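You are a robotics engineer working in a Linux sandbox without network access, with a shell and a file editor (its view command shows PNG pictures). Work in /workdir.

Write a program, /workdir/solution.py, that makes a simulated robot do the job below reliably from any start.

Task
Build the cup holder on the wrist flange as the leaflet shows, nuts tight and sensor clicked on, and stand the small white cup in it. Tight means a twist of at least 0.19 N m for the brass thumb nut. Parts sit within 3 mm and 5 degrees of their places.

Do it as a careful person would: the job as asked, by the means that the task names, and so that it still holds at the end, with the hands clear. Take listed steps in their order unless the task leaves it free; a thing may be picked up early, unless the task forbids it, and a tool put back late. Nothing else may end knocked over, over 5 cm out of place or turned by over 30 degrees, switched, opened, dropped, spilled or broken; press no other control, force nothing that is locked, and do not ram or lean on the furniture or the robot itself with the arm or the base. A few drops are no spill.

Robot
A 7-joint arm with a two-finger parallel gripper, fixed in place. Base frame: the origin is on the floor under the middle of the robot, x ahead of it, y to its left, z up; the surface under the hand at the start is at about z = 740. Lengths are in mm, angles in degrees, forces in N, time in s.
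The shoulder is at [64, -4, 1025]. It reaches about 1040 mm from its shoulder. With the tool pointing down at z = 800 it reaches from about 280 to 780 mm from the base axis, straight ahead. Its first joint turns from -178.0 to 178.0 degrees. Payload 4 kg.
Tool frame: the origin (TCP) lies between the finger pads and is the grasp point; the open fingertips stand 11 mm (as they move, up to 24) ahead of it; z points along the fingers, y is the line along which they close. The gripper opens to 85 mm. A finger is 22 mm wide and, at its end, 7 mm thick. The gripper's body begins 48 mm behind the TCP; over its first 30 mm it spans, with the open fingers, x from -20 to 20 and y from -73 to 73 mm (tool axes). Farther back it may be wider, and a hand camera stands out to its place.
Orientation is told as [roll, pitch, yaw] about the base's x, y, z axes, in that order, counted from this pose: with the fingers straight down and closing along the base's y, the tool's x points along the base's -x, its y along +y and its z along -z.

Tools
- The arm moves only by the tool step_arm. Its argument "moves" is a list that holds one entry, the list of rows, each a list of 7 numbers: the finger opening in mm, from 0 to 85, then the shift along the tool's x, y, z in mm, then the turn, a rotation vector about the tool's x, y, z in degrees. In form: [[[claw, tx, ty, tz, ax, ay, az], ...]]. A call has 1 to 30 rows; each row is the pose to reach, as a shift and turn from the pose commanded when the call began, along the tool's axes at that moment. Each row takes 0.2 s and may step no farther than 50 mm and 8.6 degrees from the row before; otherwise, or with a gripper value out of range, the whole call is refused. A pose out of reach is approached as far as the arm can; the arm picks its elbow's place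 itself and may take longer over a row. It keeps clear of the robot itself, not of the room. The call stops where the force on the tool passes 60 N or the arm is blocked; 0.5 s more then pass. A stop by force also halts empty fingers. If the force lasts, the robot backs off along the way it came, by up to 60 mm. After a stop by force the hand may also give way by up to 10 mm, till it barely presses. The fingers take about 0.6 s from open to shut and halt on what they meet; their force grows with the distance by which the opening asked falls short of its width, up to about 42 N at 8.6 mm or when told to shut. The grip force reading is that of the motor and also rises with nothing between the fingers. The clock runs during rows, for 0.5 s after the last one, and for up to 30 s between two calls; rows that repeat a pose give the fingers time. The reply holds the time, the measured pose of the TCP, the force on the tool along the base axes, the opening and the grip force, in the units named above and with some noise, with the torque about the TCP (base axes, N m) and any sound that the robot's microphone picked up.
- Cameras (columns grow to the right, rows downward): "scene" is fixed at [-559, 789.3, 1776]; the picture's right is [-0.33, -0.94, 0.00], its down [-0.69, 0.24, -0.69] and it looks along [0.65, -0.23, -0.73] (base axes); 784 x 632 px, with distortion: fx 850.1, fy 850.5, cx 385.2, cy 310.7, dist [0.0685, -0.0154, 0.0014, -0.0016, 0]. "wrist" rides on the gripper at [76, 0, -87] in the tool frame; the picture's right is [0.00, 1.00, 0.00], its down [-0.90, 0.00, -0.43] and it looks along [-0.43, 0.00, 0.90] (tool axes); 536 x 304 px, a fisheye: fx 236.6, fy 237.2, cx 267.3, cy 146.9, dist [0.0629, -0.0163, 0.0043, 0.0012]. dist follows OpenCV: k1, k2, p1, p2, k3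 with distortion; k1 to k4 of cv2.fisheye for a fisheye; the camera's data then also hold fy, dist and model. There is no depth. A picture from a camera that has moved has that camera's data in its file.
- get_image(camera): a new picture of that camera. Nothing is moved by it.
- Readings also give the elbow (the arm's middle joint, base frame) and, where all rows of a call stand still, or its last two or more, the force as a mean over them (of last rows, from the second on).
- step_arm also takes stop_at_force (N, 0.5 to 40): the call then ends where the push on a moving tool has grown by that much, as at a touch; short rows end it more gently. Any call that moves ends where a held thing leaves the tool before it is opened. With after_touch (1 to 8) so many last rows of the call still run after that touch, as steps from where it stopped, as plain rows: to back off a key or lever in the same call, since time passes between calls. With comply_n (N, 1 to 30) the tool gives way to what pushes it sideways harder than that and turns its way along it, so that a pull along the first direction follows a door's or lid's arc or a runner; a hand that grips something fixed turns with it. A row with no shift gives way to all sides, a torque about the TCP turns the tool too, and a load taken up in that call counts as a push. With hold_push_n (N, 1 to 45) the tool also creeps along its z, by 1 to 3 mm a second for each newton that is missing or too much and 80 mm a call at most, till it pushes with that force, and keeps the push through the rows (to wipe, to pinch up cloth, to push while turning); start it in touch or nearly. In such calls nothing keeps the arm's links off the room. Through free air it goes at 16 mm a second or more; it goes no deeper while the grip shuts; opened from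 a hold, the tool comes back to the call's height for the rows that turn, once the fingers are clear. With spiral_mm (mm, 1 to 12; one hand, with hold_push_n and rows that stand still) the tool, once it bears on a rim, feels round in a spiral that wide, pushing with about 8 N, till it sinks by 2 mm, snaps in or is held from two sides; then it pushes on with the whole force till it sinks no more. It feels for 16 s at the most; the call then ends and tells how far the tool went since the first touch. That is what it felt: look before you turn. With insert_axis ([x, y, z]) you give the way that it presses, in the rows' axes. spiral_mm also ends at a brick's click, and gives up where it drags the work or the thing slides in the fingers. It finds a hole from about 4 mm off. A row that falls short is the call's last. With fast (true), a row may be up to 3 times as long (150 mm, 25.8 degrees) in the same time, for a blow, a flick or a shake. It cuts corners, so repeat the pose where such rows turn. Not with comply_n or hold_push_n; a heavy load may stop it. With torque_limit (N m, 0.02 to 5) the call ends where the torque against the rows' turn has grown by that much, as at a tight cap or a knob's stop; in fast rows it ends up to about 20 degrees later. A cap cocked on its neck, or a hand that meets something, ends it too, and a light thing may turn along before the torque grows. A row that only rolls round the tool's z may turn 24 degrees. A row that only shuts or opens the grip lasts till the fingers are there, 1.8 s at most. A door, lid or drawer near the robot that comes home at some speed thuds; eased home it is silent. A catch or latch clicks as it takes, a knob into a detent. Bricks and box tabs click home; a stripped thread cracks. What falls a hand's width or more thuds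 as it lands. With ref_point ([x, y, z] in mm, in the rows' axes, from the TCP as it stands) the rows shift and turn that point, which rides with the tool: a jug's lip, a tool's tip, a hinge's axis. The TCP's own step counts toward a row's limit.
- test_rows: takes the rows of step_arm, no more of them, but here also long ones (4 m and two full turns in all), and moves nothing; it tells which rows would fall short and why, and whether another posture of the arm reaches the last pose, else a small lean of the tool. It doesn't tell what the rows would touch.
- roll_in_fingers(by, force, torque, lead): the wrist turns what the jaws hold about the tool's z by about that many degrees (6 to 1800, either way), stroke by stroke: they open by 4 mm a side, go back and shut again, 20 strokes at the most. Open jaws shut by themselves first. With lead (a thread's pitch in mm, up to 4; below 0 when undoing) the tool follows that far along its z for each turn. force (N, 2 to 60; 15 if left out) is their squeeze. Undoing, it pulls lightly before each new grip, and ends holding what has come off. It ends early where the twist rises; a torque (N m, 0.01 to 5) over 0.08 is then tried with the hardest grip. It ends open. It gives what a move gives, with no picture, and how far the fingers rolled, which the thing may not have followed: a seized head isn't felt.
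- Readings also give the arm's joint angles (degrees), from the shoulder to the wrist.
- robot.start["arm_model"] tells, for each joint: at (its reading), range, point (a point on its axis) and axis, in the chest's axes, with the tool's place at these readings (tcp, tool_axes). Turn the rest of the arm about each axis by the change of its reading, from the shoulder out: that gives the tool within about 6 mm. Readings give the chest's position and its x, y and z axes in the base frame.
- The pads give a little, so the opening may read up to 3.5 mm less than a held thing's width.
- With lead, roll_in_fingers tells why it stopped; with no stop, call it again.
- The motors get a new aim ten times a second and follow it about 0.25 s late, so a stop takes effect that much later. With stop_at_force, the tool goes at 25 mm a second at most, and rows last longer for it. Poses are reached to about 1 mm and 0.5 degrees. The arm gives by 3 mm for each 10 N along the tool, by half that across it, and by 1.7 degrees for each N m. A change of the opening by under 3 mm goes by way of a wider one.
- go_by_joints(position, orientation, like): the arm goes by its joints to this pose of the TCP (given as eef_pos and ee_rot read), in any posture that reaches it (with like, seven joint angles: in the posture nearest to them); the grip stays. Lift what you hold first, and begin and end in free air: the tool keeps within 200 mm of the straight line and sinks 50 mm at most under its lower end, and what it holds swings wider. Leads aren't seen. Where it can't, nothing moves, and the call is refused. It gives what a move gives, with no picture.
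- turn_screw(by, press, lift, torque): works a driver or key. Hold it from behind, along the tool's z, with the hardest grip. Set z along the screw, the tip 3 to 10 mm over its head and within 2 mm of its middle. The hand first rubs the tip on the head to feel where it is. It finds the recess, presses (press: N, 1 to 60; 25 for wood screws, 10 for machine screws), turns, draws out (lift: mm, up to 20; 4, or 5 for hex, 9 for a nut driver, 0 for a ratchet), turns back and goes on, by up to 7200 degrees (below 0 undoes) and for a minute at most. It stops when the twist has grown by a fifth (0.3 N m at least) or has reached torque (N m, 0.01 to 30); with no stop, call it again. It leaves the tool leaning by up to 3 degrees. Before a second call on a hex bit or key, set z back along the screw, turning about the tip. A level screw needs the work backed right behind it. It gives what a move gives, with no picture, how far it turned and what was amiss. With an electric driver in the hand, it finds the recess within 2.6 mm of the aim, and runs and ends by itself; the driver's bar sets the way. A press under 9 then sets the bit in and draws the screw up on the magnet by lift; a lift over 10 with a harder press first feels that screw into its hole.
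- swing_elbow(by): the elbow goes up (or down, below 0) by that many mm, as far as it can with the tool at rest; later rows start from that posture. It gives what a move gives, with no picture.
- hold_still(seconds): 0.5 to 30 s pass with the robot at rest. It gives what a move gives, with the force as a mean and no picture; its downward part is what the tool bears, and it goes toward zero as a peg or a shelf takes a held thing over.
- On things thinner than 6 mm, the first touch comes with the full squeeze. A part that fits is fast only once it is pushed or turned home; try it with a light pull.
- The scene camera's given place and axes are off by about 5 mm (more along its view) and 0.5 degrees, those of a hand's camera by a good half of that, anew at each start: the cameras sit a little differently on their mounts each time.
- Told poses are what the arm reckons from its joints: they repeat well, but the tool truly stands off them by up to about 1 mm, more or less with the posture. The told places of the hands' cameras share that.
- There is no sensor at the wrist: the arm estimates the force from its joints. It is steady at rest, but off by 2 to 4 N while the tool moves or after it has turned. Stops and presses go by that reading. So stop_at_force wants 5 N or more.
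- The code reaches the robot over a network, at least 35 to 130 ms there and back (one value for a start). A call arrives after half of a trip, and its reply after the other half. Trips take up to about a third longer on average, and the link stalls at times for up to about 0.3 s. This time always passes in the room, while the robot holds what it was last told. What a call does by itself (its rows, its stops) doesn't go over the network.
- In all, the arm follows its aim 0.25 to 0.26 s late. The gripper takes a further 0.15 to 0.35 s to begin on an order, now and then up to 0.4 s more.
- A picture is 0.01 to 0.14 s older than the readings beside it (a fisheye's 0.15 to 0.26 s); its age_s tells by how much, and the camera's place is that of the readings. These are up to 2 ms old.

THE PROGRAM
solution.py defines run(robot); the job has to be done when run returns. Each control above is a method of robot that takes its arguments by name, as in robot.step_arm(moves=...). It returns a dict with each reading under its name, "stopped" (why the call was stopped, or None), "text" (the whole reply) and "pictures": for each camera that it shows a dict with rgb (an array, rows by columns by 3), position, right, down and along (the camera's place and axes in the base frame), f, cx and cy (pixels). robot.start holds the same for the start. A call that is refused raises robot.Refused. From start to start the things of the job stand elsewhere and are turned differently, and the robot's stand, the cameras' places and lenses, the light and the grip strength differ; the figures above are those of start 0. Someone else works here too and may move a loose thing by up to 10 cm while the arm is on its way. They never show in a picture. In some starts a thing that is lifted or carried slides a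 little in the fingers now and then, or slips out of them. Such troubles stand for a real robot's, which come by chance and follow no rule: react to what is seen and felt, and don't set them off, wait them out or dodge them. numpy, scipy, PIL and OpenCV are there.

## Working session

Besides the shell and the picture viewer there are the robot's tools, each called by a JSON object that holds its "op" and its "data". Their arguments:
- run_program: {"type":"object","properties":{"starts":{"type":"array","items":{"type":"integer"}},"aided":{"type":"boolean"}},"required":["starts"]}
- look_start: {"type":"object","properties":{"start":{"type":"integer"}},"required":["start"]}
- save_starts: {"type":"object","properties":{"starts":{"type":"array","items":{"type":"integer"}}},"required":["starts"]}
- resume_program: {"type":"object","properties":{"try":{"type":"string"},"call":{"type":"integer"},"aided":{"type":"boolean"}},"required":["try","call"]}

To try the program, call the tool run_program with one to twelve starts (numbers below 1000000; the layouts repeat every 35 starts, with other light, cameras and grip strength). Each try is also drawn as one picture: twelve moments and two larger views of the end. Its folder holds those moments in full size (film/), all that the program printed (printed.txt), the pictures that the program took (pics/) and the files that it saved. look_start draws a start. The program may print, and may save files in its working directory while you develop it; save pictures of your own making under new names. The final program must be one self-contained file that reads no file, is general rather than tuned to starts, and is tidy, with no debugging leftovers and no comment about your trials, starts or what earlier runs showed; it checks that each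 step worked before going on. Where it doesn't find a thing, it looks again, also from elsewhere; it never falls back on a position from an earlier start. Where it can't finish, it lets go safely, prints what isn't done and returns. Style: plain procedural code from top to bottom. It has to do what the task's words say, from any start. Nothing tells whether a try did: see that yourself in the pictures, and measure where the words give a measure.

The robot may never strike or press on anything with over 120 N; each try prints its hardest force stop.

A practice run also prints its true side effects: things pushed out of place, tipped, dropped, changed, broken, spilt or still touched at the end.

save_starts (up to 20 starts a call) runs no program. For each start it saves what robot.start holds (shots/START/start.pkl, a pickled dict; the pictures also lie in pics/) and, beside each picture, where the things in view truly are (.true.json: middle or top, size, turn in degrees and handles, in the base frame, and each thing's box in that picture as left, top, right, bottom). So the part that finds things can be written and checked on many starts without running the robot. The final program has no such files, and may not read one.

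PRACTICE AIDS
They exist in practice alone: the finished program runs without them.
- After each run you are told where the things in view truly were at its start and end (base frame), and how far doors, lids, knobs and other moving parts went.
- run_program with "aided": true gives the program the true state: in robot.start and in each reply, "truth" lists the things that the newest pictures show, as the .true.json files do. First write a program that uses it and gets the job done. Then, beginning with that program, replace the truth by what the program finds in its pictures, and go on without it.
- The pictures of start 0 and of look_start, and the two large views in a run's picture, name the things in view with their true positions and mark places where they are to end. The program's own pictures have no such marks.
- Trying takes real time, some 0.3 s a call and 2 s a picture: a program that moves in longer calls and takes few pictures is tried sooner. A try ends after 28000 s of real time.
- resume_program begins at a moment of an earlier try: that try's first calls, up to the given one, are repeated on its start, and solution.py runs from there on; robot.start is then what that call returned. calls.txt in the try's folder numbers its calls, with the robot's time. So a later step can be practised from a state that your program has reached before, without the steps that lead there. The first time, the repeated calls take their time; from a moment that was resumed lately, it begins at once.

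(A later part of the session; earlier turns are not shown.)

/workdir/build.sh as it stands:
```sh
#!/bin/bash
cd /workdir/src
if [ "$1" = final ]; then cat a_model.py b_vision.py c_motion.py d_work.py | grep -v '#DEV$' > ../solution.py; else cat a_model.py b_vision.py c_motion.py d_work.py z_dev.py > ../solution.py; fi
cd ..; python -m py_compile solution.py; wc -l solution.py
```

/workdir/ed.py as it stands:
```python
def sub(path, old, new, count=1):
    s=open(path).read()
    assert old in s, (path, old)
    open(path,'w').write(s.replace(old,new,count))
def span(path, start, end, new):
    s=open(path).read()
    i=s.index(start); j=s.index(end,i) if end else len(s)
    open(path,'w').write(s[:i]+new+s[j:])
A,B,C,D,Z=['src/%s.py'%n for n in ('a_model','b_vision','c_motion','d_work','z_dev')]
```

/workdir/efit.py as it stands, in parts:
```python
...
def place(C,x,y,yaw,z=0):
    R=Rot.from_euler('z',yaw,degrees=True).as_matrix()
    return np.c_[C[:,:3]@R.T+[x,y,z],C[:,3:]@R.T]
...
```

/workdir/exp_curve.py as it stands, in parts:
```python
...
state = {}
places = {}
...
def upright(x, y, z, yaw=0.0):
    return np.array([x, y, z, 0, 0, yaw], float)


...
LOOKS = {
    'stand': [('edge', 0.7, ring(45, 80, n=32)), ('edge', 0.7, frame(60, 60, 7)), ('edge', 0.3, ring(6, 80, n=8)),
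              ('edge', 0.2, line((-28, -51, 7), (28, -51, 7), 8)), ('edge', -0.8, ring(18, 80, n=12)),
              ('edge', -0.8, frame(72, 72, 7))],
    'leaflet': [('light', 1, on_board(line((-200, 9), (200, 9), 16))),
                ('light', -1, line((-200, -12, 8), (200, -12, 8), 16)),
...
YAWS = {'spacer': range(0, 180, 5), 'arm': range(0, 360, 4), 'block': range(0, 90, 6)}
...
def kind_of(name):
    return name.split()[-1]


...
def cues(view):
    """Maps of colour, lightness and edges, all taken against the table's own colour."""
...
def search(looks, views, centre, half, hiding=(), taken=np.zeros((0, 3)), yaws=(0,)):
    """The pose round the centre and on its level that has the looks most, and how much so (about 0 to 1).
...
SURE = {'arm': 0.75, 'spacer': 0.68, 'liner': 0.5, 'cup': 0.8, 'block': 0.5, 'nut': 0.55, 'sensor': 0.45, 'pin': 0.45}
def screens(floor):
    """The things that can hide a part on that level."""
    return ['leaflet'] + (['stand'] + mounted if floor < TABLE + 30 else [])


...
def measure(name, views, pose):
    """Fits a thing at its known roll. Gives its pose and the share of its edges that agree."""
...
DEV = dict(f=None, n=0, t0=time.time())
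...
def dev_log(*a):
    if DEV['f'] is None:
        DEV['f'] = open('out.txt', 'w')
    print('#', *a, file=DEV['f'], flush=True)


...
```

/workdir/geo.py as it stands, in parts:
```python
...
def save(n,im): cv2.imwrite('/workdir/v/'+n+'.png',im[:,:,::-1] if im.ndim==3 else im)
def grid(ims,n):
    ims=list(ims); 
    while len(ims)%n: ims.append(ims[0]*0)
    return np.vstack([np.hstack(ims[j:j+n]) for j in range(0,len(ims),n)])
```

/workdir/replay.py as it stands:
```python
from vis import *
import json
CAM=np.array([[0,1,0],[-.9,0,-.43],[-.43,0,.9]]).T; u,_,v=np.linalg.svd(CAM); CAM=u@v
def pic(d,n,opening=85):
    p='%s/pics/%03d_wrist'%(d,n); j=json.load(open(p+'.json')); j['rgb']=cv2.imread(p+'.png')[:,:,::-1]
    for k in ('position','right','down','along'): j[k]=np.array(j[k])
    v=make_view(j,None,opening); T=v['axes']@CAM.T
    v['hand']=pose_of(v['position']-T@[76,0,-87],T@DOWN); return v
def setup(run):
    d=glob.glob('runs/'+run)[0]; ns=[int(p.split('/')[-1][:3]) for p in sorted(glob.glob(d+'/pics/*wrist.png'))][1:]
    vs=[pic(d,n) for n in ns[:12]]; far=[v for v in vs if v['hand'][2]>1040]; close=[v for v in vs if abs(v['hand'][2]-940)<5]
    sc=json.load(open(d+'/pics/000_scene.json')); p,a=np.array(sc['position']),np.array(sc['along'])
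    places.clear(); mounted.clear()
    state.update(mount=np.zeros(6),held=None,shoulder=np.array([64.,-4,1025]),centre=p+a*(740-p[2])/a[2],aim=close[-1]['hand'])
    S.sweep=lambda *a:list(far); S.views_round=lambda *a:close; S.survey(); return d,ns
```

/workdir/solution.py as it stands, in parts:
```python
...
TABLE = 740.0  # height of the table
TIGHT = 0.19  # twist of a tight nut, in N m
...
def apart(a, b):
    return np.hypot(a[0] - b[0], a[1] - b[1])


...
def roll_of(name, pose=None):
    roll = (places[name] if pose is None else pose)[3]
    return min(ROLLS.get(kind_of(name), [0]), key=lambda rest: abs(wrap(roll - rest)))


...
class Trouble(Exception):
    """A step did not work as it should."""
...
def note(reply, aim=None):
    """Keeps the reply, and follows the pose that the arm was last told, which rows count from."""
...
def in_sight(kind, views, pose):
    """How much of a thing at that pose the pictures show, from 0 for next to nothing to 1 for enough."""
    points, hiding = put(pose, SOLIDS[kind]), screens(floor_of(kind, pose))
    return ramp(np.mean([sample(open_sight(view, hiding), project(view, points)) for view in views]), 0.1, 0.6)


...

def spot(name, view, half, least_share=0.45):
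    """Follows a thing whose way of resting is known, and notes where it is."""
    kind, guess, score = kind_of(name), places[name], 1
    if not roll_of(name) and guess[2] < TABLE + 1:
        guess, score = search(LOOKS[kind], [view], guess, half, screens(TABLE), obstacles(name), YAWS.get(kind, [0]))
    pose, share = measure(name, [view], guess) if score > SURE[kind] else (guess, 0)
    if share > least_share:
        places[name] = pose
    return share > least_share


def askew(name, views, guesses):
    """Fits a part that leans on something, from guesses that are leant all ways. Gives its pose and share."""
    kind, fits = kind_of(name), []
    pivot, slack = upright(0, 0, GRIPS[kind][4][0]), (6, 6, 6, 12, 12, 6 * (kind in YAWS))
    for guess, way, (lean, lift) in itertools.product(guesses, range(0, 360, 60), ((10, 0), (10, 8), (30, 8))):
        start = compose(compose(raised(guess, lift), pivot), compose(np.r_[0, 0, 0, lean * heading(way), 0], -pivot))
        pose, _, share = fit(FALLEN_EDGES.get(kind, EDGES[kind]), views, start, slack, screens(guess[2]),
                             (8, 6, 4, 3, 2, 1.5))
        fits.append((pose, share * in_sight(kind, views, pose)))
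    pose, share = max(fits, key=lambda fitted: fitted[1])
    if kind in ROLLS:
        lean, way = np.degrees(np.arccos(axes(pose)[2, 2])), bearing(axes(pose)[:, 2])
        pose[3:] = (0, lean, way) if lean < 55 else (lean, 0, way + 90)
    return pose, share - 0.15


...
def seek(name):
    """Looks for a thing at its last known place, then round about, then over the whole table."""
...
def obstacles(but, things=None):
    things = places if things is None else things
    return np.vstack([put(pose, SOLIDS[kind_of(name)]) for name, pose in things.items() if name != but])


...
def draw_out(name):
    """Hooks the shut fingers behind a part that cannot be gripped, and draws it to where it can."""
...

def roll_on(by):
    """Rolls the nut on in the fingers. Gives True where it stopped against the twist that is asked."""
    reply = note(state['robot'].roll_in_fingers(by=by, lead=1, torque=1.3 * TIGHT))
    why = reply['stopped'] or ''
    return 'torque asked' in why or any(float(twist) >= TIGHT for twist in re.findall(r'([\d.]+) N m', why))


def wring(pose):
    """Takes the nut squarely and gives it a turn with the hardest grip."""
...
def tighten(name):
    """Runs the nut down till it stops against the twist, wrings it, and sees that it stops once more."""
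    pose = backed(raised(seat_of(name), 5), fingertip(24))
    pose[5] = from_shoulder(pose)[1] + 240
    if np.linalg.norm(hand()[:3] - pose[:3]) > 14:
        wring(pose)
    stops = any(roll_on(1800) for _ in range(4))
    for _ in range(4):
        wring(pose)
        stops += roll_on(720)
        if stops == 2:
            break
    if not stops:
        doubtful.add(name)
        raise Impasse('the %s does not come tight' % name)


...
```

{"op": "resume_program", "data": {"try": "029_start136", "call": 236, "aided": true}}

```text
start 136: the program ran to its end; ended at 857 s after 164 calls; force stops 0; side effects: none; picture: runs/031_start136/film.png
truly, at the start (base frame, mm): brass centring pin middle [507.0, 282.0, 760.0], turned -42.0 degrees; black spacer plate middle [710.0, 299.0, 746.0], turned -87.0 degrees; beige ring arm middle [541.0, 459.0, 750.0], turned -72.0 degrees; blue ring liner middle [819.0, 116.0, 752.0], turned -166.0 degrees; small white vanilla cup middle [837.0, -42.0, 781.0], turned -93.0 degrees; brass thumb nut middle [701.0, 73.0, 747.0], turned 167.0 degrees; brass thumb nut middle [581.0, 115.0, 747.0], turned 85.0 degrees; orange cup sensor middle [611.0, 319.0, 751.0], turned -75.0 degrees
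truly, at the end (base frame, mm): brass centring pin middle [665.0, 184.0, 828.0], turned -28.0 degrees; black spacer plate middle [665.0, 185.0, 826.0], turned -45.0 degrees; beige ring arm middle [700.0, 149.0, 842.0], turned -45.0 degrees; blue ring liner middle [658.0, -40.0, 752.0], turned 146.0 degrees; small white vanilla cup middle [837.0, -42.0, 781.0], turned -93.0 degrees; brass thumb nut middle [686.0, 205.0, 851.0], turned -136.0 degrees; brass thumb nut middle [643.0, 163.0, 851.0], turned 107.0 degrees; orange cup sensor middle [611.0, 319.0, 751.0], turned -75.0 degrees; steel pin block middle [438.0, 184.0, 748.0], turned -45.0 degrees; leaflet middle [952.0, 318.0, 873.0], turned -45.0 degrees
[643.  162.6 875.3  -0.5  -1.   15.1] [(92.0, 852.0)]
0 grip 20.6 87:0.03 82:0.02 77:0.01 72:0.06 67:0.04 62:0.09 57:0.15 52:0.08 47:-0.01 42:-0.06 37:0.03 32:0.08 27:-0.06 22:-0.03 17:0.01 12:0.07 7:0.09 2:0.13 open 0.07 [(2.0, 852.0)]
1 grip 20.6 -3:0.06 -8:0.03 -13:0.02 -18:0.12 -23:0.13 -28:0.15 -33:0.18 -38:0.05 -43:0.00 -48:0.04 -53:0.05 -58:-0.04 -63:0.00 -68:0.04 -73:0.08 -78:0.10 -83:0.07 -88:0.06 open 0.13 [(-88.0, 852.0)]
2 grip 21.0 -94:0.10 -99:0.08 -103:0.05 -108:0.07 -113:0.10 -118:0.08 -124:0.08 -129:0.01 -134:0.07 -139:0.11 -143:-0.03 -149:-0.05 -153:-0.03 -158:0.03 -164:0.09 -168:0.12 -173:0.21 -179:0.10 open 0.08 [(-179.0, 852.0)]
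3 grip 20.8 177:0.06 172:0.05 167:-0.02 162:0.06 157:0.00 151:0.02 146:0.02 142:0.07 137:0.17 132:0.18 127:0.14 123:0.13 119:0.10 115:0.10 114:0.11 113:0.10 113:0.15 113:0.07 open 0.12 [(113.0, 851.0)]
4 grip 21.2 113:0.11 113:0.30 111:0.29 111:0.31 111:0.14 111:0.05 111:-0.06 111:0.06 110:0.19 110:0.14 110:0.07 110:0.08 110:0.05 110:0.20 110:0.22 110:0.12 110:0.11 109:0.06 open 0.06 [(109.0, 851.0)]
5 grip 20.6 109:0.06 109:0.13 109:0.24 109:0.26 109:0.17 109:0.15 109:0.11 109:0.02 109:0.14 109:0.13 109:0.13 108:0.14 108:0.07 108:0.03 108:0.27 108:0.20 108:0.05 108:0.07 open 0.07 [(108.0, 851.0)]
6 grip 21.1 108:0.07 108:0.01 108:0.10 108:0.11 108:0.22 108:0.17 108:0.04 108:-0.07 107:0.23 107:0.28 107:0.17 107:0.11 107:0.13 107:0.13 107:0.16 107:0.16 107:0.15 107:0.19 open 0.07 [(107.0, 851.0)]
```

```bash
cd /workdir && cp solution.py exp_curve.py && cp final_029.py solution.py
```

```text
(no output)
```

```bash
cd /workdir && python - <<'E'
import glob,cv2,numpy as np
d='runs/029_start120'; ims=[]
for p in sorted(glob.glob(d+'/pics/*wrist.png'))[12:62]:
    n=int(p.split('/')[-1][:3]); im=cv2.imread(p)[20:270,143:393]; im=cv2.resize(im,(200,200),interpolation=cv2.INTER_AREA); cv2.putText(im,str(n),(4,16),0,.55,(0,255,255),1); ims.append(im)
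while len(ims)%9: ims.append(ims[0]*0)
cv2.imwrite('v/strip.png',np.vstack([np.hstack(ims[i:i+9]) for i in range(0,len(ims),9)]))
E
```

```text
(no output)
```

View /workdir/v/strip.png

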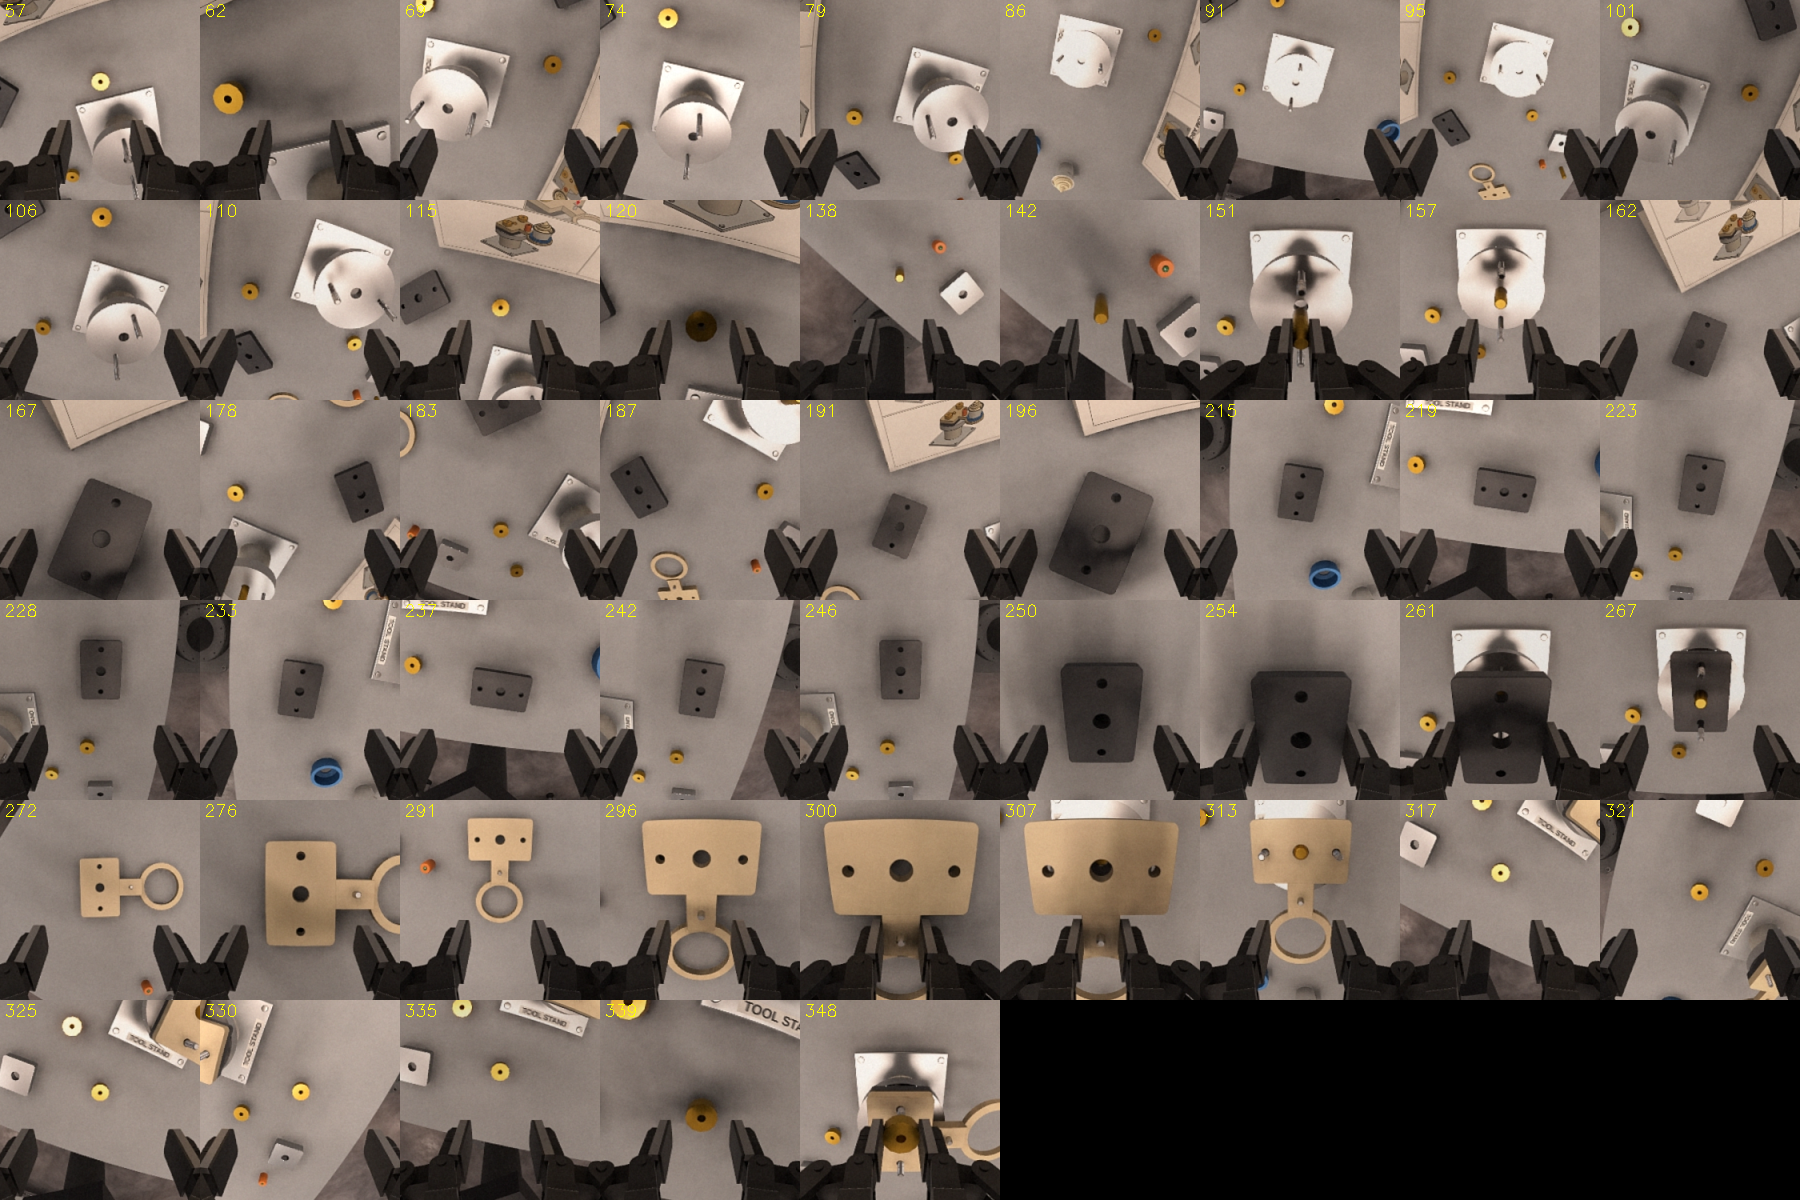

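```bash
cd /workdir && ./build.sh && sed -i 's/S.sweep=lambda \*a:list(far); S.views_round=lambda \*a:close; S.survey()/doubtful.clear(); S.sweep=lambda *a:list(far); S.views_round=lambda *a:close; S.survey()/' replay.py && cat > t58.py <<'E'
from replay import *
d,ns=setup('029_start120'); print(doubtful,{k:v.round().tolist() for k,v in places.items()})
def test(name,n,op):
    v=pic(d,n,op); k=kind_of(name); places[name]=upright(*(v['hand'][:2]),740,v['hand'][5])
    g,s=search(LOOKS[k],[v],places[name],40,screens(740),yaws=YAWS.get(k,[0])); p,sh=measure(name,[v],g); print(name,n,g,round(s,2),SURE[k],p,round(sh,2))
for n in (228,246): test('spacer',n,72)
for n in (317,335): test('first nut',n,40)
E
python t58.py; python - <<'E'
import glob,re,collections
sc=collections.defaultdict(list)
for f in glob.glob('runs/01[5-9]*/out.txt')+glob.glob('runs/02*/out.txt'):
    for l in open(f):
        m=re.match(r'# spot (.*) \[.*\] ([-\d.]+) ([-\d.]+) moved ([\d.]+)',l)
        if m and float(m.group(4))<3 and float(m.group(2))!=1: sc[m.group(1).split()[-1]].append((float(m.group(2)),float(m.group(3))))
for k,v in sc.items(): v.sort(); print(k,len(v),v[:8],v[len(v)//2], 'low shares',sorted(x[1] for x in v if x[1])[:6])
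E
```

```text
1438 solution.py
set() {'stand': [382.0, 538.0, 740.0, 0.0, -0.0, -45.0], 'leaflet': [544.0, 656.0, 740.0, 0.0, 0.0, -41.0], 'arm': [73.0, 778.0, 740.0, 0.0, 0.0, 348.0], 'spacer': [322.0, 739.0, 740.0, 0.0, 0.0, 0.0], 'liner': [492.0, 304.0, 740.0, 0.0, 0.0, 0.0], 'cup': [608.0, 328.0, 740.0, 0.0, 0.0, 0.0], 'block': [156.0, 538.0, 740.0, 0.0, 0.0, 48.0], 'first nut': [436.0, 610.0, 740.0, 0.0, 0.0, 0.0], 'second nut': [258.0, 566.0, 740.0, 0.0, 0.0, 0.0], 'sensor': [116.0, 606.0, 740.0, 0.0, 0.0, 0.0], 'pin': [64.0, 570.0, 740.0, 0.0, 0.0, 0.0]}
spacer 228 [338.24 358.62 740.     0.     0.   135.  ] 0.55 0.68 [335.72 358.16 740.     0.    -0.   134.43] 0.88
spacer 246 [337.67 358.57 740.     0.     0.   135.  ] 0.91 0.68 [335.65 358.09 740.     0.    -0.   134.4 ] 0.88
first nut 317 [257.5  471.73 740.     0.     0.     0.  ] 0.49 0.55 [258.85 467.27 740.     0.    -0.     0.  ] 1.0
first nut 335 [259.24 467.5  740.     0.     0.     0.  ] 1.19 0.55 [258.94 467.31 740.     0.    -0.     0.  ] 0.96
nut 155 [(0.38, 0.0), (0.56, 0.93), (0.56, 1.0), (0.61, 1.0), (0.65, 0.97), (0.76, 0.88), (0.76, 0.91), (0.76, 0.91)] (0.99, 0.94) low shares [0.47, 0.77, 0.86, 0.86, 0.88, 0.88]
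sensor 97 [(0.8, 0.88), (0.8, 0.94), (0.81, 0.92), (0.81, 0.94), (0.82, 0.89), (0.82, 0.91), (0.82, 0.91), (0.82, 0.97)] (0.88, 0.88) low shares [0.74, 0.78, 0.78, 0.79, 0.81, 0.84]
pin 44 [(0.67, 0.92), (0.71, 0.92), (0.71, 0.95), (0.72, 0.82), (0.72, 0.97), (0.73, 0.97), (0.75, 0.97), (0.77, 0.95)] (0.99, 0.79) low shares [0.5, 0.6, 0.75, 0.76, 0.79, 0.79]
cup 90 [(0.94, 0.93), (0.96, 0.8), (0.98, 0.55), (1.01, 0.71), (1.04, 0.7), (1.05, 0.9), (1.14, 0.81), (1.19, 0.62)] (1.45, 0.9) low shares [0.5, 0.5, 0.54, 0.55, 0.56, 0.62]
liner 67 [(0.1, 0.0), (0.28, 0.0), (0.31, 0.0), (0.66, 0.98), (0.67, 0.95), (0.71, 1.0), (0.74, 1.0), (0.78, 0.98)] (0.98, 1.0) low shares [0.95, 0.96, 0.96, 0.98, 0.98, 0.98]
spacer 41 [(0.73, 0.95), (0.74, 0.95), (0.79, 0.84), (0.79, 0.99), (0.8, 0.94), (0.81, 0.88), (0.84, 0.91), (0.84, 1.0)] (1.08, 0.88) low shares [0.71, 0.75, 0.8, 0.81, 0.82, 0.84]
arm 65 [(0.29, 0.0), (0.71, 0.0), (0.76, 0.97), (0.77, 0.97), (0.77, 0.97), (0.79, 0.94), (0.91, 0.93), (0.93, 0.91)] (1.15, 0.94) low shares [0.65, 0.65, 0.91, 0.92, 0.92, 0.93]
```

```bash
cd /workdir && cat > t59.py <<'E'
from replay import *
d,ns=setup('029_start120'); print(state['table colour'])
ims=[]
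for n in (228,246,317,335):
    v=pic(d,n,72 if n<300 else 40); c=cues(v); print(n,v['hand'].round(1),np.median(v['rgb'][60:160,200:340].reshape(-1,3),axis=0),v['rgb'].mean())
    k='dark' if n<300 else 'gleam'
    ims+=[v['rgb'].astype(np.uint8),np.dstack([(c[k]*255).astype(np.uint8)]*3),np.dstack([(c['edge' if n<300 else 'brass']*255).astype(np.uint8)]*3)]
geo.save('cue',geo.grid(ims,3))
E
python t59.py
```

```text
[153.82 140.1  131.75]
228 [335.2 358.6 915.4  -0.2   0.  134.7] [121. 110. 102.] 87.36733
246 [334.7 358.6 915.2  -0.2   0.2 134.3] [133. 121. 113.] 96.31149
317 [ 259.5  467.7  916.    -0.2    0.3 -104.7] [149. 135. 126.] 108.70631
335 [ 259.2  467.5  916.     0.1   -0.1 -120. ] [134. 122. 113.] 98.66984
```

View /workdir/v/cue.png

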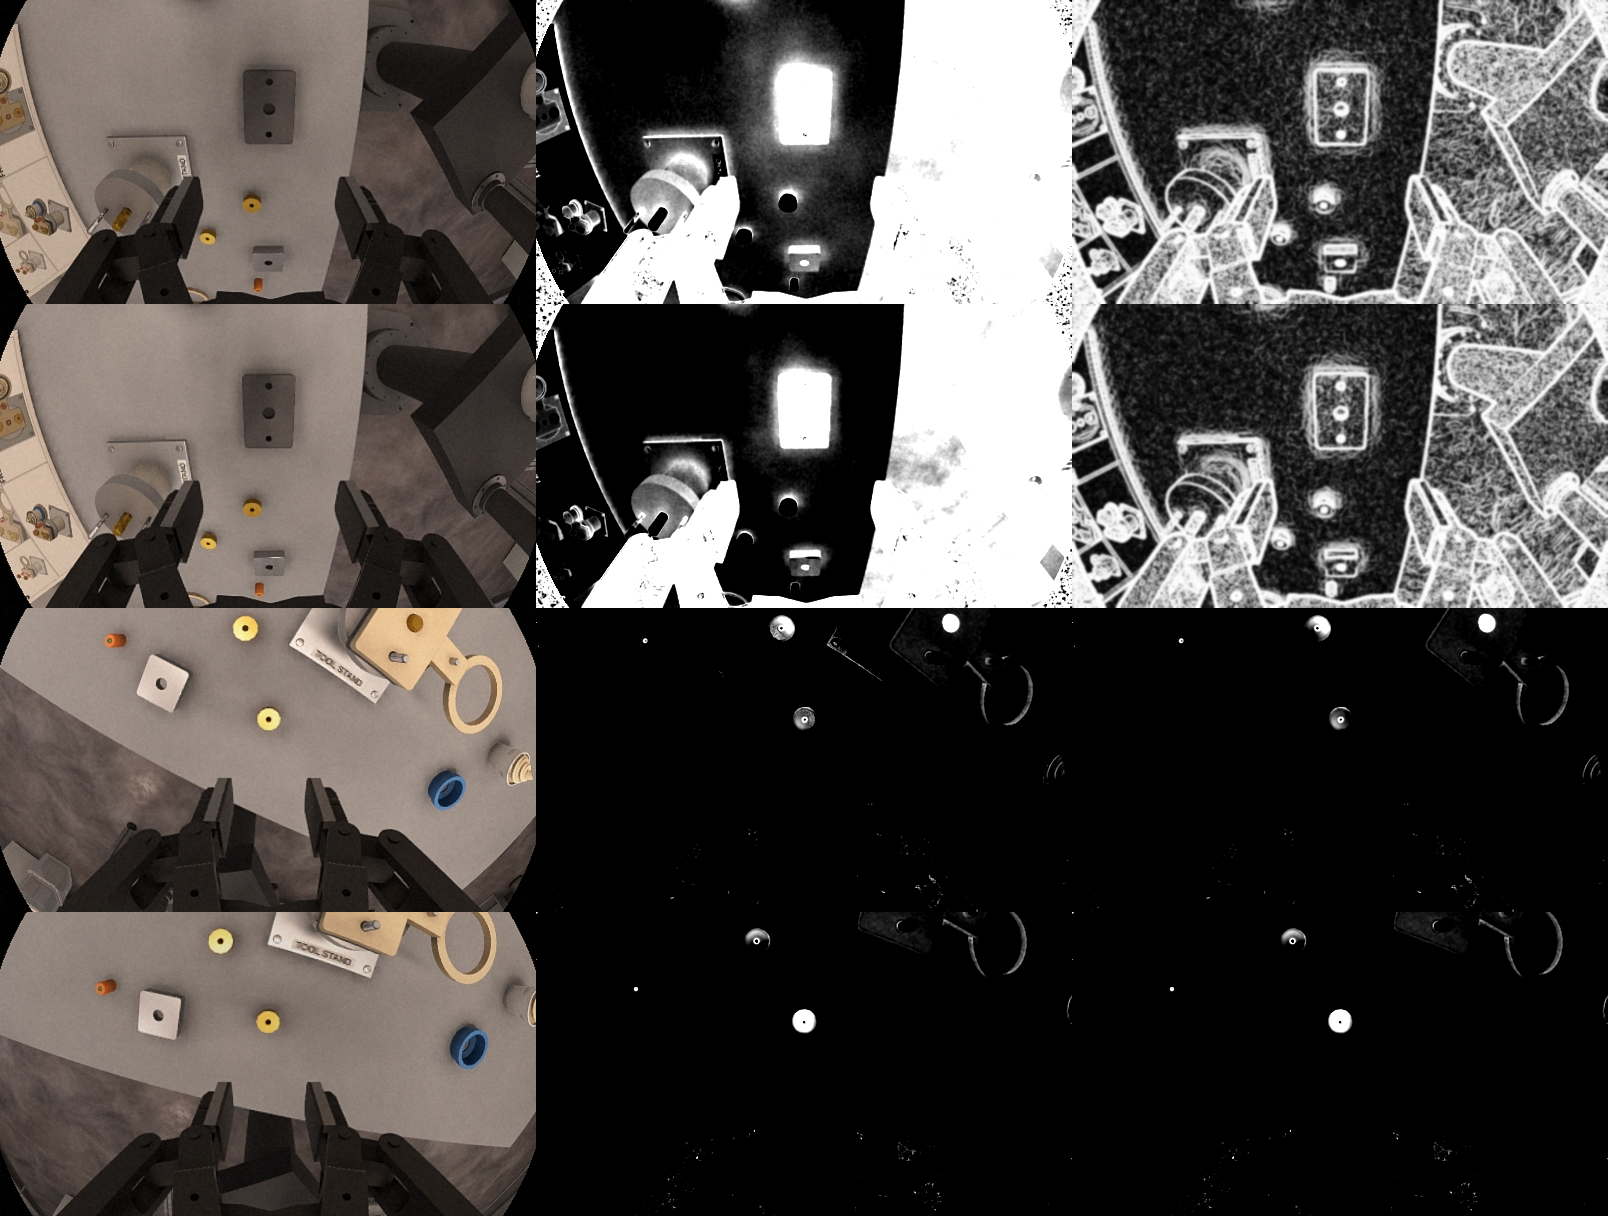

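```bash
cd /workdir && python - <<'E'
from ed import *
span(D,'def spot(','def askew(','''def spot(name, view, half, least_share=0.45):
    """Follows a thing whose way of resting is known, and notes where it is. Where its looks do not show
    plainly, its edges have to, in full sight at its last place."""
    kind, guess = kind_of(name), places[name]
    if not roll_of(name) and guess[2] < TABLE + 1:
        found, score = search(LOOKS[kind], [view], guess, half, screens(TABLE), obstacles(name), YAWS.get(kind, [0]))
        if score > SURE[kind]:
            guess = found
        else:
            least_share = 0.75 if in_sight(kind, [view], guess) == 1 else 1
    pose, share = measure(name, [view], guess)
    dev_log('spot', name, pose, least_share, round(share, 2), 'moved %.1f' % apart(pose, places[name]))  #DEV
    if share > least_share:
        places[name] = pose
    return share > least_share


''')
sub(D,'''def roll_on(by):
    """Rolls the nut on in the fingers. Gives True where it stopped against the twist that is asked."""
    reply = note(state['robot'].roll_in_fingers(by=by, lead=1, torque=1.3 * TIGHT))''','''def roll_on(by, margin):
    """Rolls the nut on in the fingers. Gives True where it stopped against the twist of a tight nut."""
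    reply = note(state['robot'].roll_in_fingers(by=by, lead=1, torque=margin * TIGHT))''')
sub(D,'''    """Runs the nut down till it stops against the twist, wrings it, and sees that it stops once more."""''','''    """Runs the nut down till it stops against the twist, wrings it, and sees that it stops once more.
    The margin over the twist shrinks where the fingers slip before they reach it."""''')
sub(D,'''    stops = any(roll_on(1800) for _ in range(4))
    for _ in range(4):
        wring(pose)
        stops += roll_on(720)''','''    stops = any(roll_on(1800, 1.3) for _ in range(4))
    for margin in (1.3, 1.3, 1.15, 1.1):
        wring(pose)
        stops += roll_on(720, margin)''')
E
./build.sh && cat >> solution.py <<'E'


_search, FAILS = search, [0]


def search(looks, *a, **k):
    pose, score = _search(looks, *a, **k)
    if looks is LOOKS['stand'] and FAILS[0] < 2:
        FAILS[0] += 1
        return pose, 0
    return pose, score


def install(name):
    for other in ('first nut', 'spacer', 'cup', 'sensor'):
        was = places[other]
        try:
            draw_out(other)
            guess = places[other]
            seek(other)
            print('drawn', other, was.round(), guess.round(), places[other].round())
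        except Trouble as trouble:
            print('trouble', other, trouble)
    raise Trouble('TEST END')
E
```

```text
1444 solution.py
```

{"op": "run_program", "data": {"starts": [128,116,113,136], "aided": true}}

```text
start 128: the program ran to its end; ended at 233 s after 180 calls; force stops 0; side effects: none; picture: runs/032_start128/film.png
truly, at the start (base frame, mm): brass centring pin middle [238.0, 492.0, 760.0], turned 99.0 degrees; black spacer plate middle [23.0, 654.0, 746.0], turned 103.0 degrees; beige ring arm middle [288.0, 724.0, 750.0], turned -140.0 degrees; blue ring liner middle [359.0, 343.0, 752.0], turned -68.0 degrees; small white vanilla cup middle [374.0, 212.0, 781.0], turned 132.0 degrees; brass thumb nut middle [470.0, 372.0, 747.0], turned 67.0 degrees; brass thumb nut middle [546.0, 380.0, 747.0], turned 74.0 degrees; orange cup sensor middle [285.0, 593.0, 751.0], turned 66.0 degrees; leaflet middle [625.0, 501.0, 873.0], turned -45.0 degrees; steel pin block middle [156.0, 467.0, 748.0], turned -45.0 degrees
truly, at the end (base frame, mm): brass centring pin middle [238.0, 492.0, 760.0], turned 99.0 degrees; black spacer plate middle [64.0, 613.0, 746.0], turned 136.0 degrees; beige ring arm middle [288.0, 724.0, 750.0], turned -140.0 degrees; blue ring liner middle [359.0, 343.0, 752.0], turned -68.0 degrees; small white vanilla cup middle [333.0, 270.0, 781.0], turned 128.0 degrees; brass thumb nut middle [468.0, 295.0, 747.0], turned 73.0 degrees; brass thumb nut middle [546.0, 380.0, 747.0], turned 74.0 degrees; orange cup sensor middle [258.0, 522.0, 751.0], turned 58.0 degrees; steel pin block middle [156.0, 467.0, 748.0], turned -45.0 degrees; leaflet middle [625.0, 501.0, 873.0], turned -45.0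 degrees
drawn first nut [470. 372. 740.   0.   0.   0.] [468. 306. 740.   0.   0.   0.] [468. 294. 740.   0.  -0.   0.]
drawn spacer [ 22. 652. 740.   0.   0.  10.] [ 72. 609. 740.   0.   0.  10.] [ 64. 613. 740.   0.  -0.  46.]
drawn cup [374. 210. 740.   0.   0.   0.] [341. 258. 740.   0.   0.   0.] [333. 269. 740.   0.  -0.   0.]
drawn sensor [284. 594. 740.   0.   0.   0.] [261. 533. 740.   0.   0.   0.] [258. 521. 740.   0.  -0.   0.]
Stopped: TEST END
Not done: pin, spacer, arm, first nut, second nut, sensor, liner, cup

start 116: the program ran to its end; ended at 272 s after 205 calls; force stops 0; side effects: none; picture: runs/032_start116/film.png
truly, at the start (base frame, mm): brass centring pin middle [331.0, 574.0, 760.0], turned -134.0 degrees; black spacer plate middle [-47.0, 533.0, 746.0], turned 51.0 degrees; beige ring arm middle [35.0, 825.0, 750.0], turned 112.0 degrees; blue ring liner middle [179.0, 471.0, 752.0], turned 147.0 degrees; small white vanilla cup middle [313.0, 282.0, 781.0], turned 110.0 degrees; brass thumb nut middle [275.0, 384.0, 747.0], turned -3.0 degrees; brass thumb nut middle [78.0, 423.0, 747.0], turned 161.0 degrees; orange cup sensor middle [624.0, 336.0, 751.0], turned 59.0 degrees; leaflet middle [489.0, 661.0, 873.0], turned -44.0 degrees
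truly, at the end (base frame, mm): brass centring pin middle [331.0, 574.0, 760.0], turned -134.0 degrees; black spacer plate middle [-6.0, 596.0, 746.0], turned 56.0 degrees; beige ring arm middle [35.0, 825.0, 750.0], turned 112.0 degrees; blue ring liner middle [179.0, 471.0, 752.0], turned 147.0 degrees; small white vanilla cup middle [266.0, 226.0, 781.0], turned 116.0 degrees; brass thumb nut middle [305.0, 342.0, 747.0], turned -3.0 degrees; brass thumb nut middle [78.0, 423.0, 747.0], turned 161.0 degrees; orange cup sensor middle [560.0, 297.0, 751.0], turned 65.0 degrees; fitting carton middle [841.0, 403.0, 767.0], turned -40.0 degrees; leaflet middle [489.0, 661.0, 873.0], turned -44.0 degrees
drawn first nut [276. 382. 740.   0.   0.   0.] [244. 325. 740.   0.   0.   0.] [305. 342. 740.   0.  -0.   0.]
drawn spacer [-45. 535. 740.   0.   0. 140.] [ -8. 590. 740.   0.   0. 140.] [ -6. 597. 740.   0.  -0. 146.]
drawn cup [314. 280. 740.   0.   0.   0.] [275. 237. 740.   0.   0.   0.] [266. 226. 740.   0.  -0.   0.]
drawn sensor [626. 336. 740.   0.   0.   0.] [570. 302. 740.   0.   0.   0.] [560. 297. 740.   0.  -0.   0.]
Stopped: TEST END
Not done: pin, spacer, arm, first nut, second nut, sensor, liner, cup

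start 113: the program ran to its end; ended at 270 s after 206 calls; force stops 0; side effects: none; picture: runs/032_start113/film.png
truly, at the start (base frame, mm): brass centring pin middle [608.0, 158.0, 760.0], turned 75.0 degrees; black spacer plate middle [421.0, 506.0, 746.0], turned -88.0 degrees; beige ring arm middle [670.0, 458.0, 750.0], turned 122.0 degrees; blue ring liner middle [389.0, 49.0, 752.0], turned -112.0 degrees; small white vanilla cup middle [586.0, 38.0, 781.0], turned 122.0 degrees; brass thumb nut middle [317.0, 33.0, 747.0], turned -91.0 degrees; brass thumb nut middle [411.0, 230.0, 747.0], turned -91.0 degrees; orange cup sensor middle [563.0, -163.0, 751.0], turned 114.0 degrees; steel pin block middle [340.0, 320.0, 748.0], turned -90.0 degrees
truly, at the end (base frame, mm): brass centring pin middle [608.0, 158.0, 760.0], turned 75.0 degrees; black spacer plate middle [392.0, 455.0, 746.0], turned -117.0 degrees; beige ring arm middle [670.0, 458.0, 750.0], turned 122.0 degrees; blue ring liner middle [389.0, 49.0, 752.0], turned -112.0 degrees; small white vanilla cup middle [539.0, -17.0, 781.0], turned 122.0 degrees; brass thumb nut middle [263.0, 54.0, 747.0], turned -92.0 degrees; brass thumb nut middle [411.0, 230.0, 747.0], turned -91.0 degrees; orange cup sensor middle [490.0, -140.0, 751.0], turned 106.0 degrees; leaflet middle [799.0, 24.0, 873.0], turned -94.0 degrees; fitting carton middle [830.0, -310.0, 767.0], turned -85.0 degrees
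drawn first nut [316.  32. 740.   0.   0.   0.] [326. -32. 740.   0.   0.   0.] [263.  53. 740.   0.  -0.   0.]
drawn spacer [419. 505. 740.   0.   0.   5.] [382. 451. 740.   0.   0.   5.] [392. 454. 740.   0.  -0. 153.]
drawn cup [586.  38. 740.   0.   0.   0.] [548.  -6. 740.   0.   0.   0.] [539. -17. 740.   0.  -0.   0.]
drawn sensor [ 564. -164.  740.    0.    0.    0.] [ 501. -144.  740.    0.    0.    0.] [ 490. -140.  740.    0.   -0.    0.]
Stopped: TEST END
Not done: pin, spacer, arm, first nut, second nut, sensor, liner, cup

start 136: the program ran to its end; ended at 171 s after 129 calls; force stops 0; side effects: none; picture: runs/032_start136/film.png
truly, at the start (base frame, mm): brass centring pin middle [507.0, 282.0, 760.0], turned -42.0 degrees; black spacer plate middle [710.0, 299.0, 746.0], turned -87.0 degrees; beige ring arm middle [541.0, 459.0, 750.0], turned -72.0 degrees; blue ring liner middle [819.0, 116.0, 752.0], turned -166.0 degrees; small white vanilla cup middle [837.0, -42.0, 781.0], turned -93.0 degrees; brass thumb nut middle [701.0, 73.0, 747.0], turned 167.0 degrees; brass thumb nut middle [581.0, 115.0, 747.0], turned 85.0 degrees; orange cup sensor middle [611.0, 319.0, 751.0], turned -75.0 degrees
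truly, at the end (base frame, mm): brass centring pin middle [507.0, 282.0, 760.0], turned -42.0 degrees; black spacer plate middle [775.0, 274.0, 746.0], turned -109.0 degrees; beige ring arm middle [541.0, 459.0, 750.0], turned -72.0 degrees; blue ring liner middle [819.0, 116.0, 752.0], turned -166.0 degrees; small white vanilla cup middle [837.0, -42.0, 781.0], turned -93.0 degrees; brass thumb nut middle [655.0, 17.0, 747.0], turned 157.0 degrees; brass thumb nut middle [581.0, 115.0, 747.0], turned 85.0 degrees; orange cup sensor middle [611.0, 319.0, 751.0], turned -75.0 degrees; leaflet middle [952.0, 318.0, 873.0], turned -45.0 degrees; steel pin block middle [438.0, 184.0, 748.0], turned -45.0 degrees
drawn first nut [702.  74. 740.   0.   0.   0.] [667.  29. 740.   0.   0.   0.] [655.  17. 740.   0.  -0.   0.]
trouble spacer the arm did not get through (out of reach)
trouble cup the hand cannot get at the cup
trouble sensor the arm did not get through (out of reach)
Stopped: TEST END
While drawing back: the arm did not get through (out of reach)
Not done: pin, spacer, arm, first nut, second nut, sensor, liner, cup
```

```bash
cd /workdir && cp final_029.py solution.py
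```

```text
(no output)
```

```bash
cd /workdir && ls && wc -l src/*.py solution.py && cmp solution.py final_029.py; grep -n "def draw_out" -A60 src/d_work.py | head -120
```

```text
__pycache__
body.py
build.sh
devlib.py
e1.py
e2.py
e3.py
ed.py
efit.py
ends.py
exp_curve.py
exp_torque.py
final_026.py
final_029.py
geo.py
layouts.pkl
lint.py
mkstate.py
mont.py
pairs.py
par0.pkl
pics
replay.py
rolls.py
runs
shots
solution.py
src
src_v1
src_v2
src_v3
src_v4
src_v5
src_v6
start0
strip.py
summ.py
t1.py
t10.py
t11.py
t12.out
t12.py
t13.py
t14.py
t15.py
t16.py
t17.py
t18.py
t2.py
t20.py
t21.py
t22.py
t23.py
t24.py
t25.py
t26.py
t27.py
t28.py
t3.py
t30.py
t31.py
t4.py
t40.py
t41.py
t42.py
t43.py
t44.py
t45.py
t46.py
t47.py
t5.py
t50.py
t51.py
t52.py
t53.py
t54.py
t55.py
t56.py
t57.py
t58.py
t59.py
t6.py
t7.py
t8.py
t9.py
v
vis.py
   298 src/a_model.py
   174 src/b_vision.py
   209 src/c_motion.py
   715 src/d_work.py
    29 src/x_drop.py
    48 src/z_dev.py
  1363 solution.py
  2836 total
329:def draw_out(name):
330-    """Hooks the shut fingers behind a part that cannot be gripped, and draws it to where it can."""
331-    was, points, others = places[name], solid(name), obstacles(name)
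332-    centre, floor = points.mean(axis=0), points[:, 2].min()
333-    for turn, tilt, gap in itertools.product((0, -45, 45, -90, 90, -135, 135), TILTS[:8], (14, 22, 30)):
334-        yaw = from_shoulder(centre)[1] + 180 + turn
335-        behind = centre[:2] + (((points - centre)[:, :2] @ heading(yaw)).min() - gap) * heading(yaw)
336-        start = backed(off_floor(np.r_[behind, floor + 3, 0, tilt, yaw], floor), fingertip(0))
337-        step = upright(*(20 * heading(yaw)), 0)
338-        if (arm_strain(start) < np.inf and clearance(start, 0, points) > 2
339-                and all(clearance(start + k * step, 0, others) > 4 for k in range(5))
340-                and all(room_round(name, was + k * step) > 5 for k in range(1, 5)) and on_table(name, was + 4 * step)):
341-            break
342-    else:
343-        doubtful.add(name)
344-        raise Impasse('the hand cannot get at the %s' % name)
345-    dev_log('draw out', name, start)  #DEV
346-    rise()
347-    state['opening'] = 0
348-    travel(over(start))
349-    move(raised(start, points[:, 2].max() - floor + 10))
350-    doubtful.add(name)
351-    if not feel(start):
352-        feel(start + 4 * step, pace=5, force=15)
353-        places[name] = was + upright(*(hand() - start)[:2] - gap * heading(yaw), 0)
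354-        move(state['aim'] - step / 4)
355-
356-
357-def close_in(name, grasp, high):
358-    """Comes down on the part, looks once more and shuts the fingers on it. Gives True where it is held."""
359-    kind, planned = kind_of(name), places[name]
360-    state['opening'] = grasp['opening']
361-    tips = backed(grasp['pose'], -fingertip(grasp['width']))
362-    move(over(grasp['pose']), raised(grasp['pose'], solid(name)[:, 2].max() - tips[2] + 16))
363-    low = look()
364-    seen, share = measure(name, [low], planned)
365-    dev_log('low', seen, share)  #DEV
366-    play = 3 + (PROFILES[kind][-1][1] / 25 if roll_of(name) else 0)
367-    if share < 0.3 and in_sight(kind, [low], planned) > 0.6 or apart(seen, planned) > play:
368-        return False
369-    places[name] = seen = best_rest(name, [high, low], [seen])[0]
370-    if not near(seen, planned, play + 1, 20):
371-        return False
372-    pose = compose(seen, compose(inverse(planned), grasp['pose']))
373-    feel(pose, pace=4)
374-    if not near(hand(), pose, 2.5, 3):
375-        return False
376-    held = abs(grip(GRIPS[kind][2]) - grasp['width'] + 1) < 3.5
377-    if held and kind in YAWS and grasp['goal'] is None:
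378-        again, share = measure(name, [look()], seen)
379-        dev_log('gripped', again - seen, share)  #DEV
380-        held = share > 0.4 and near(again, seen, 4, 5)
381-    if not held:
382-        grip(grasp['opening'])
383-    return held
384-
385-
386-def way_out(points, width):
387-    """The least level step that takes the gripped part, given by its points, from under what overhangs it."""
388-    others = obstacles(None)
389-    above = cKDTree(others[others[:, 2] > points[:, 2].max(), :2])
```

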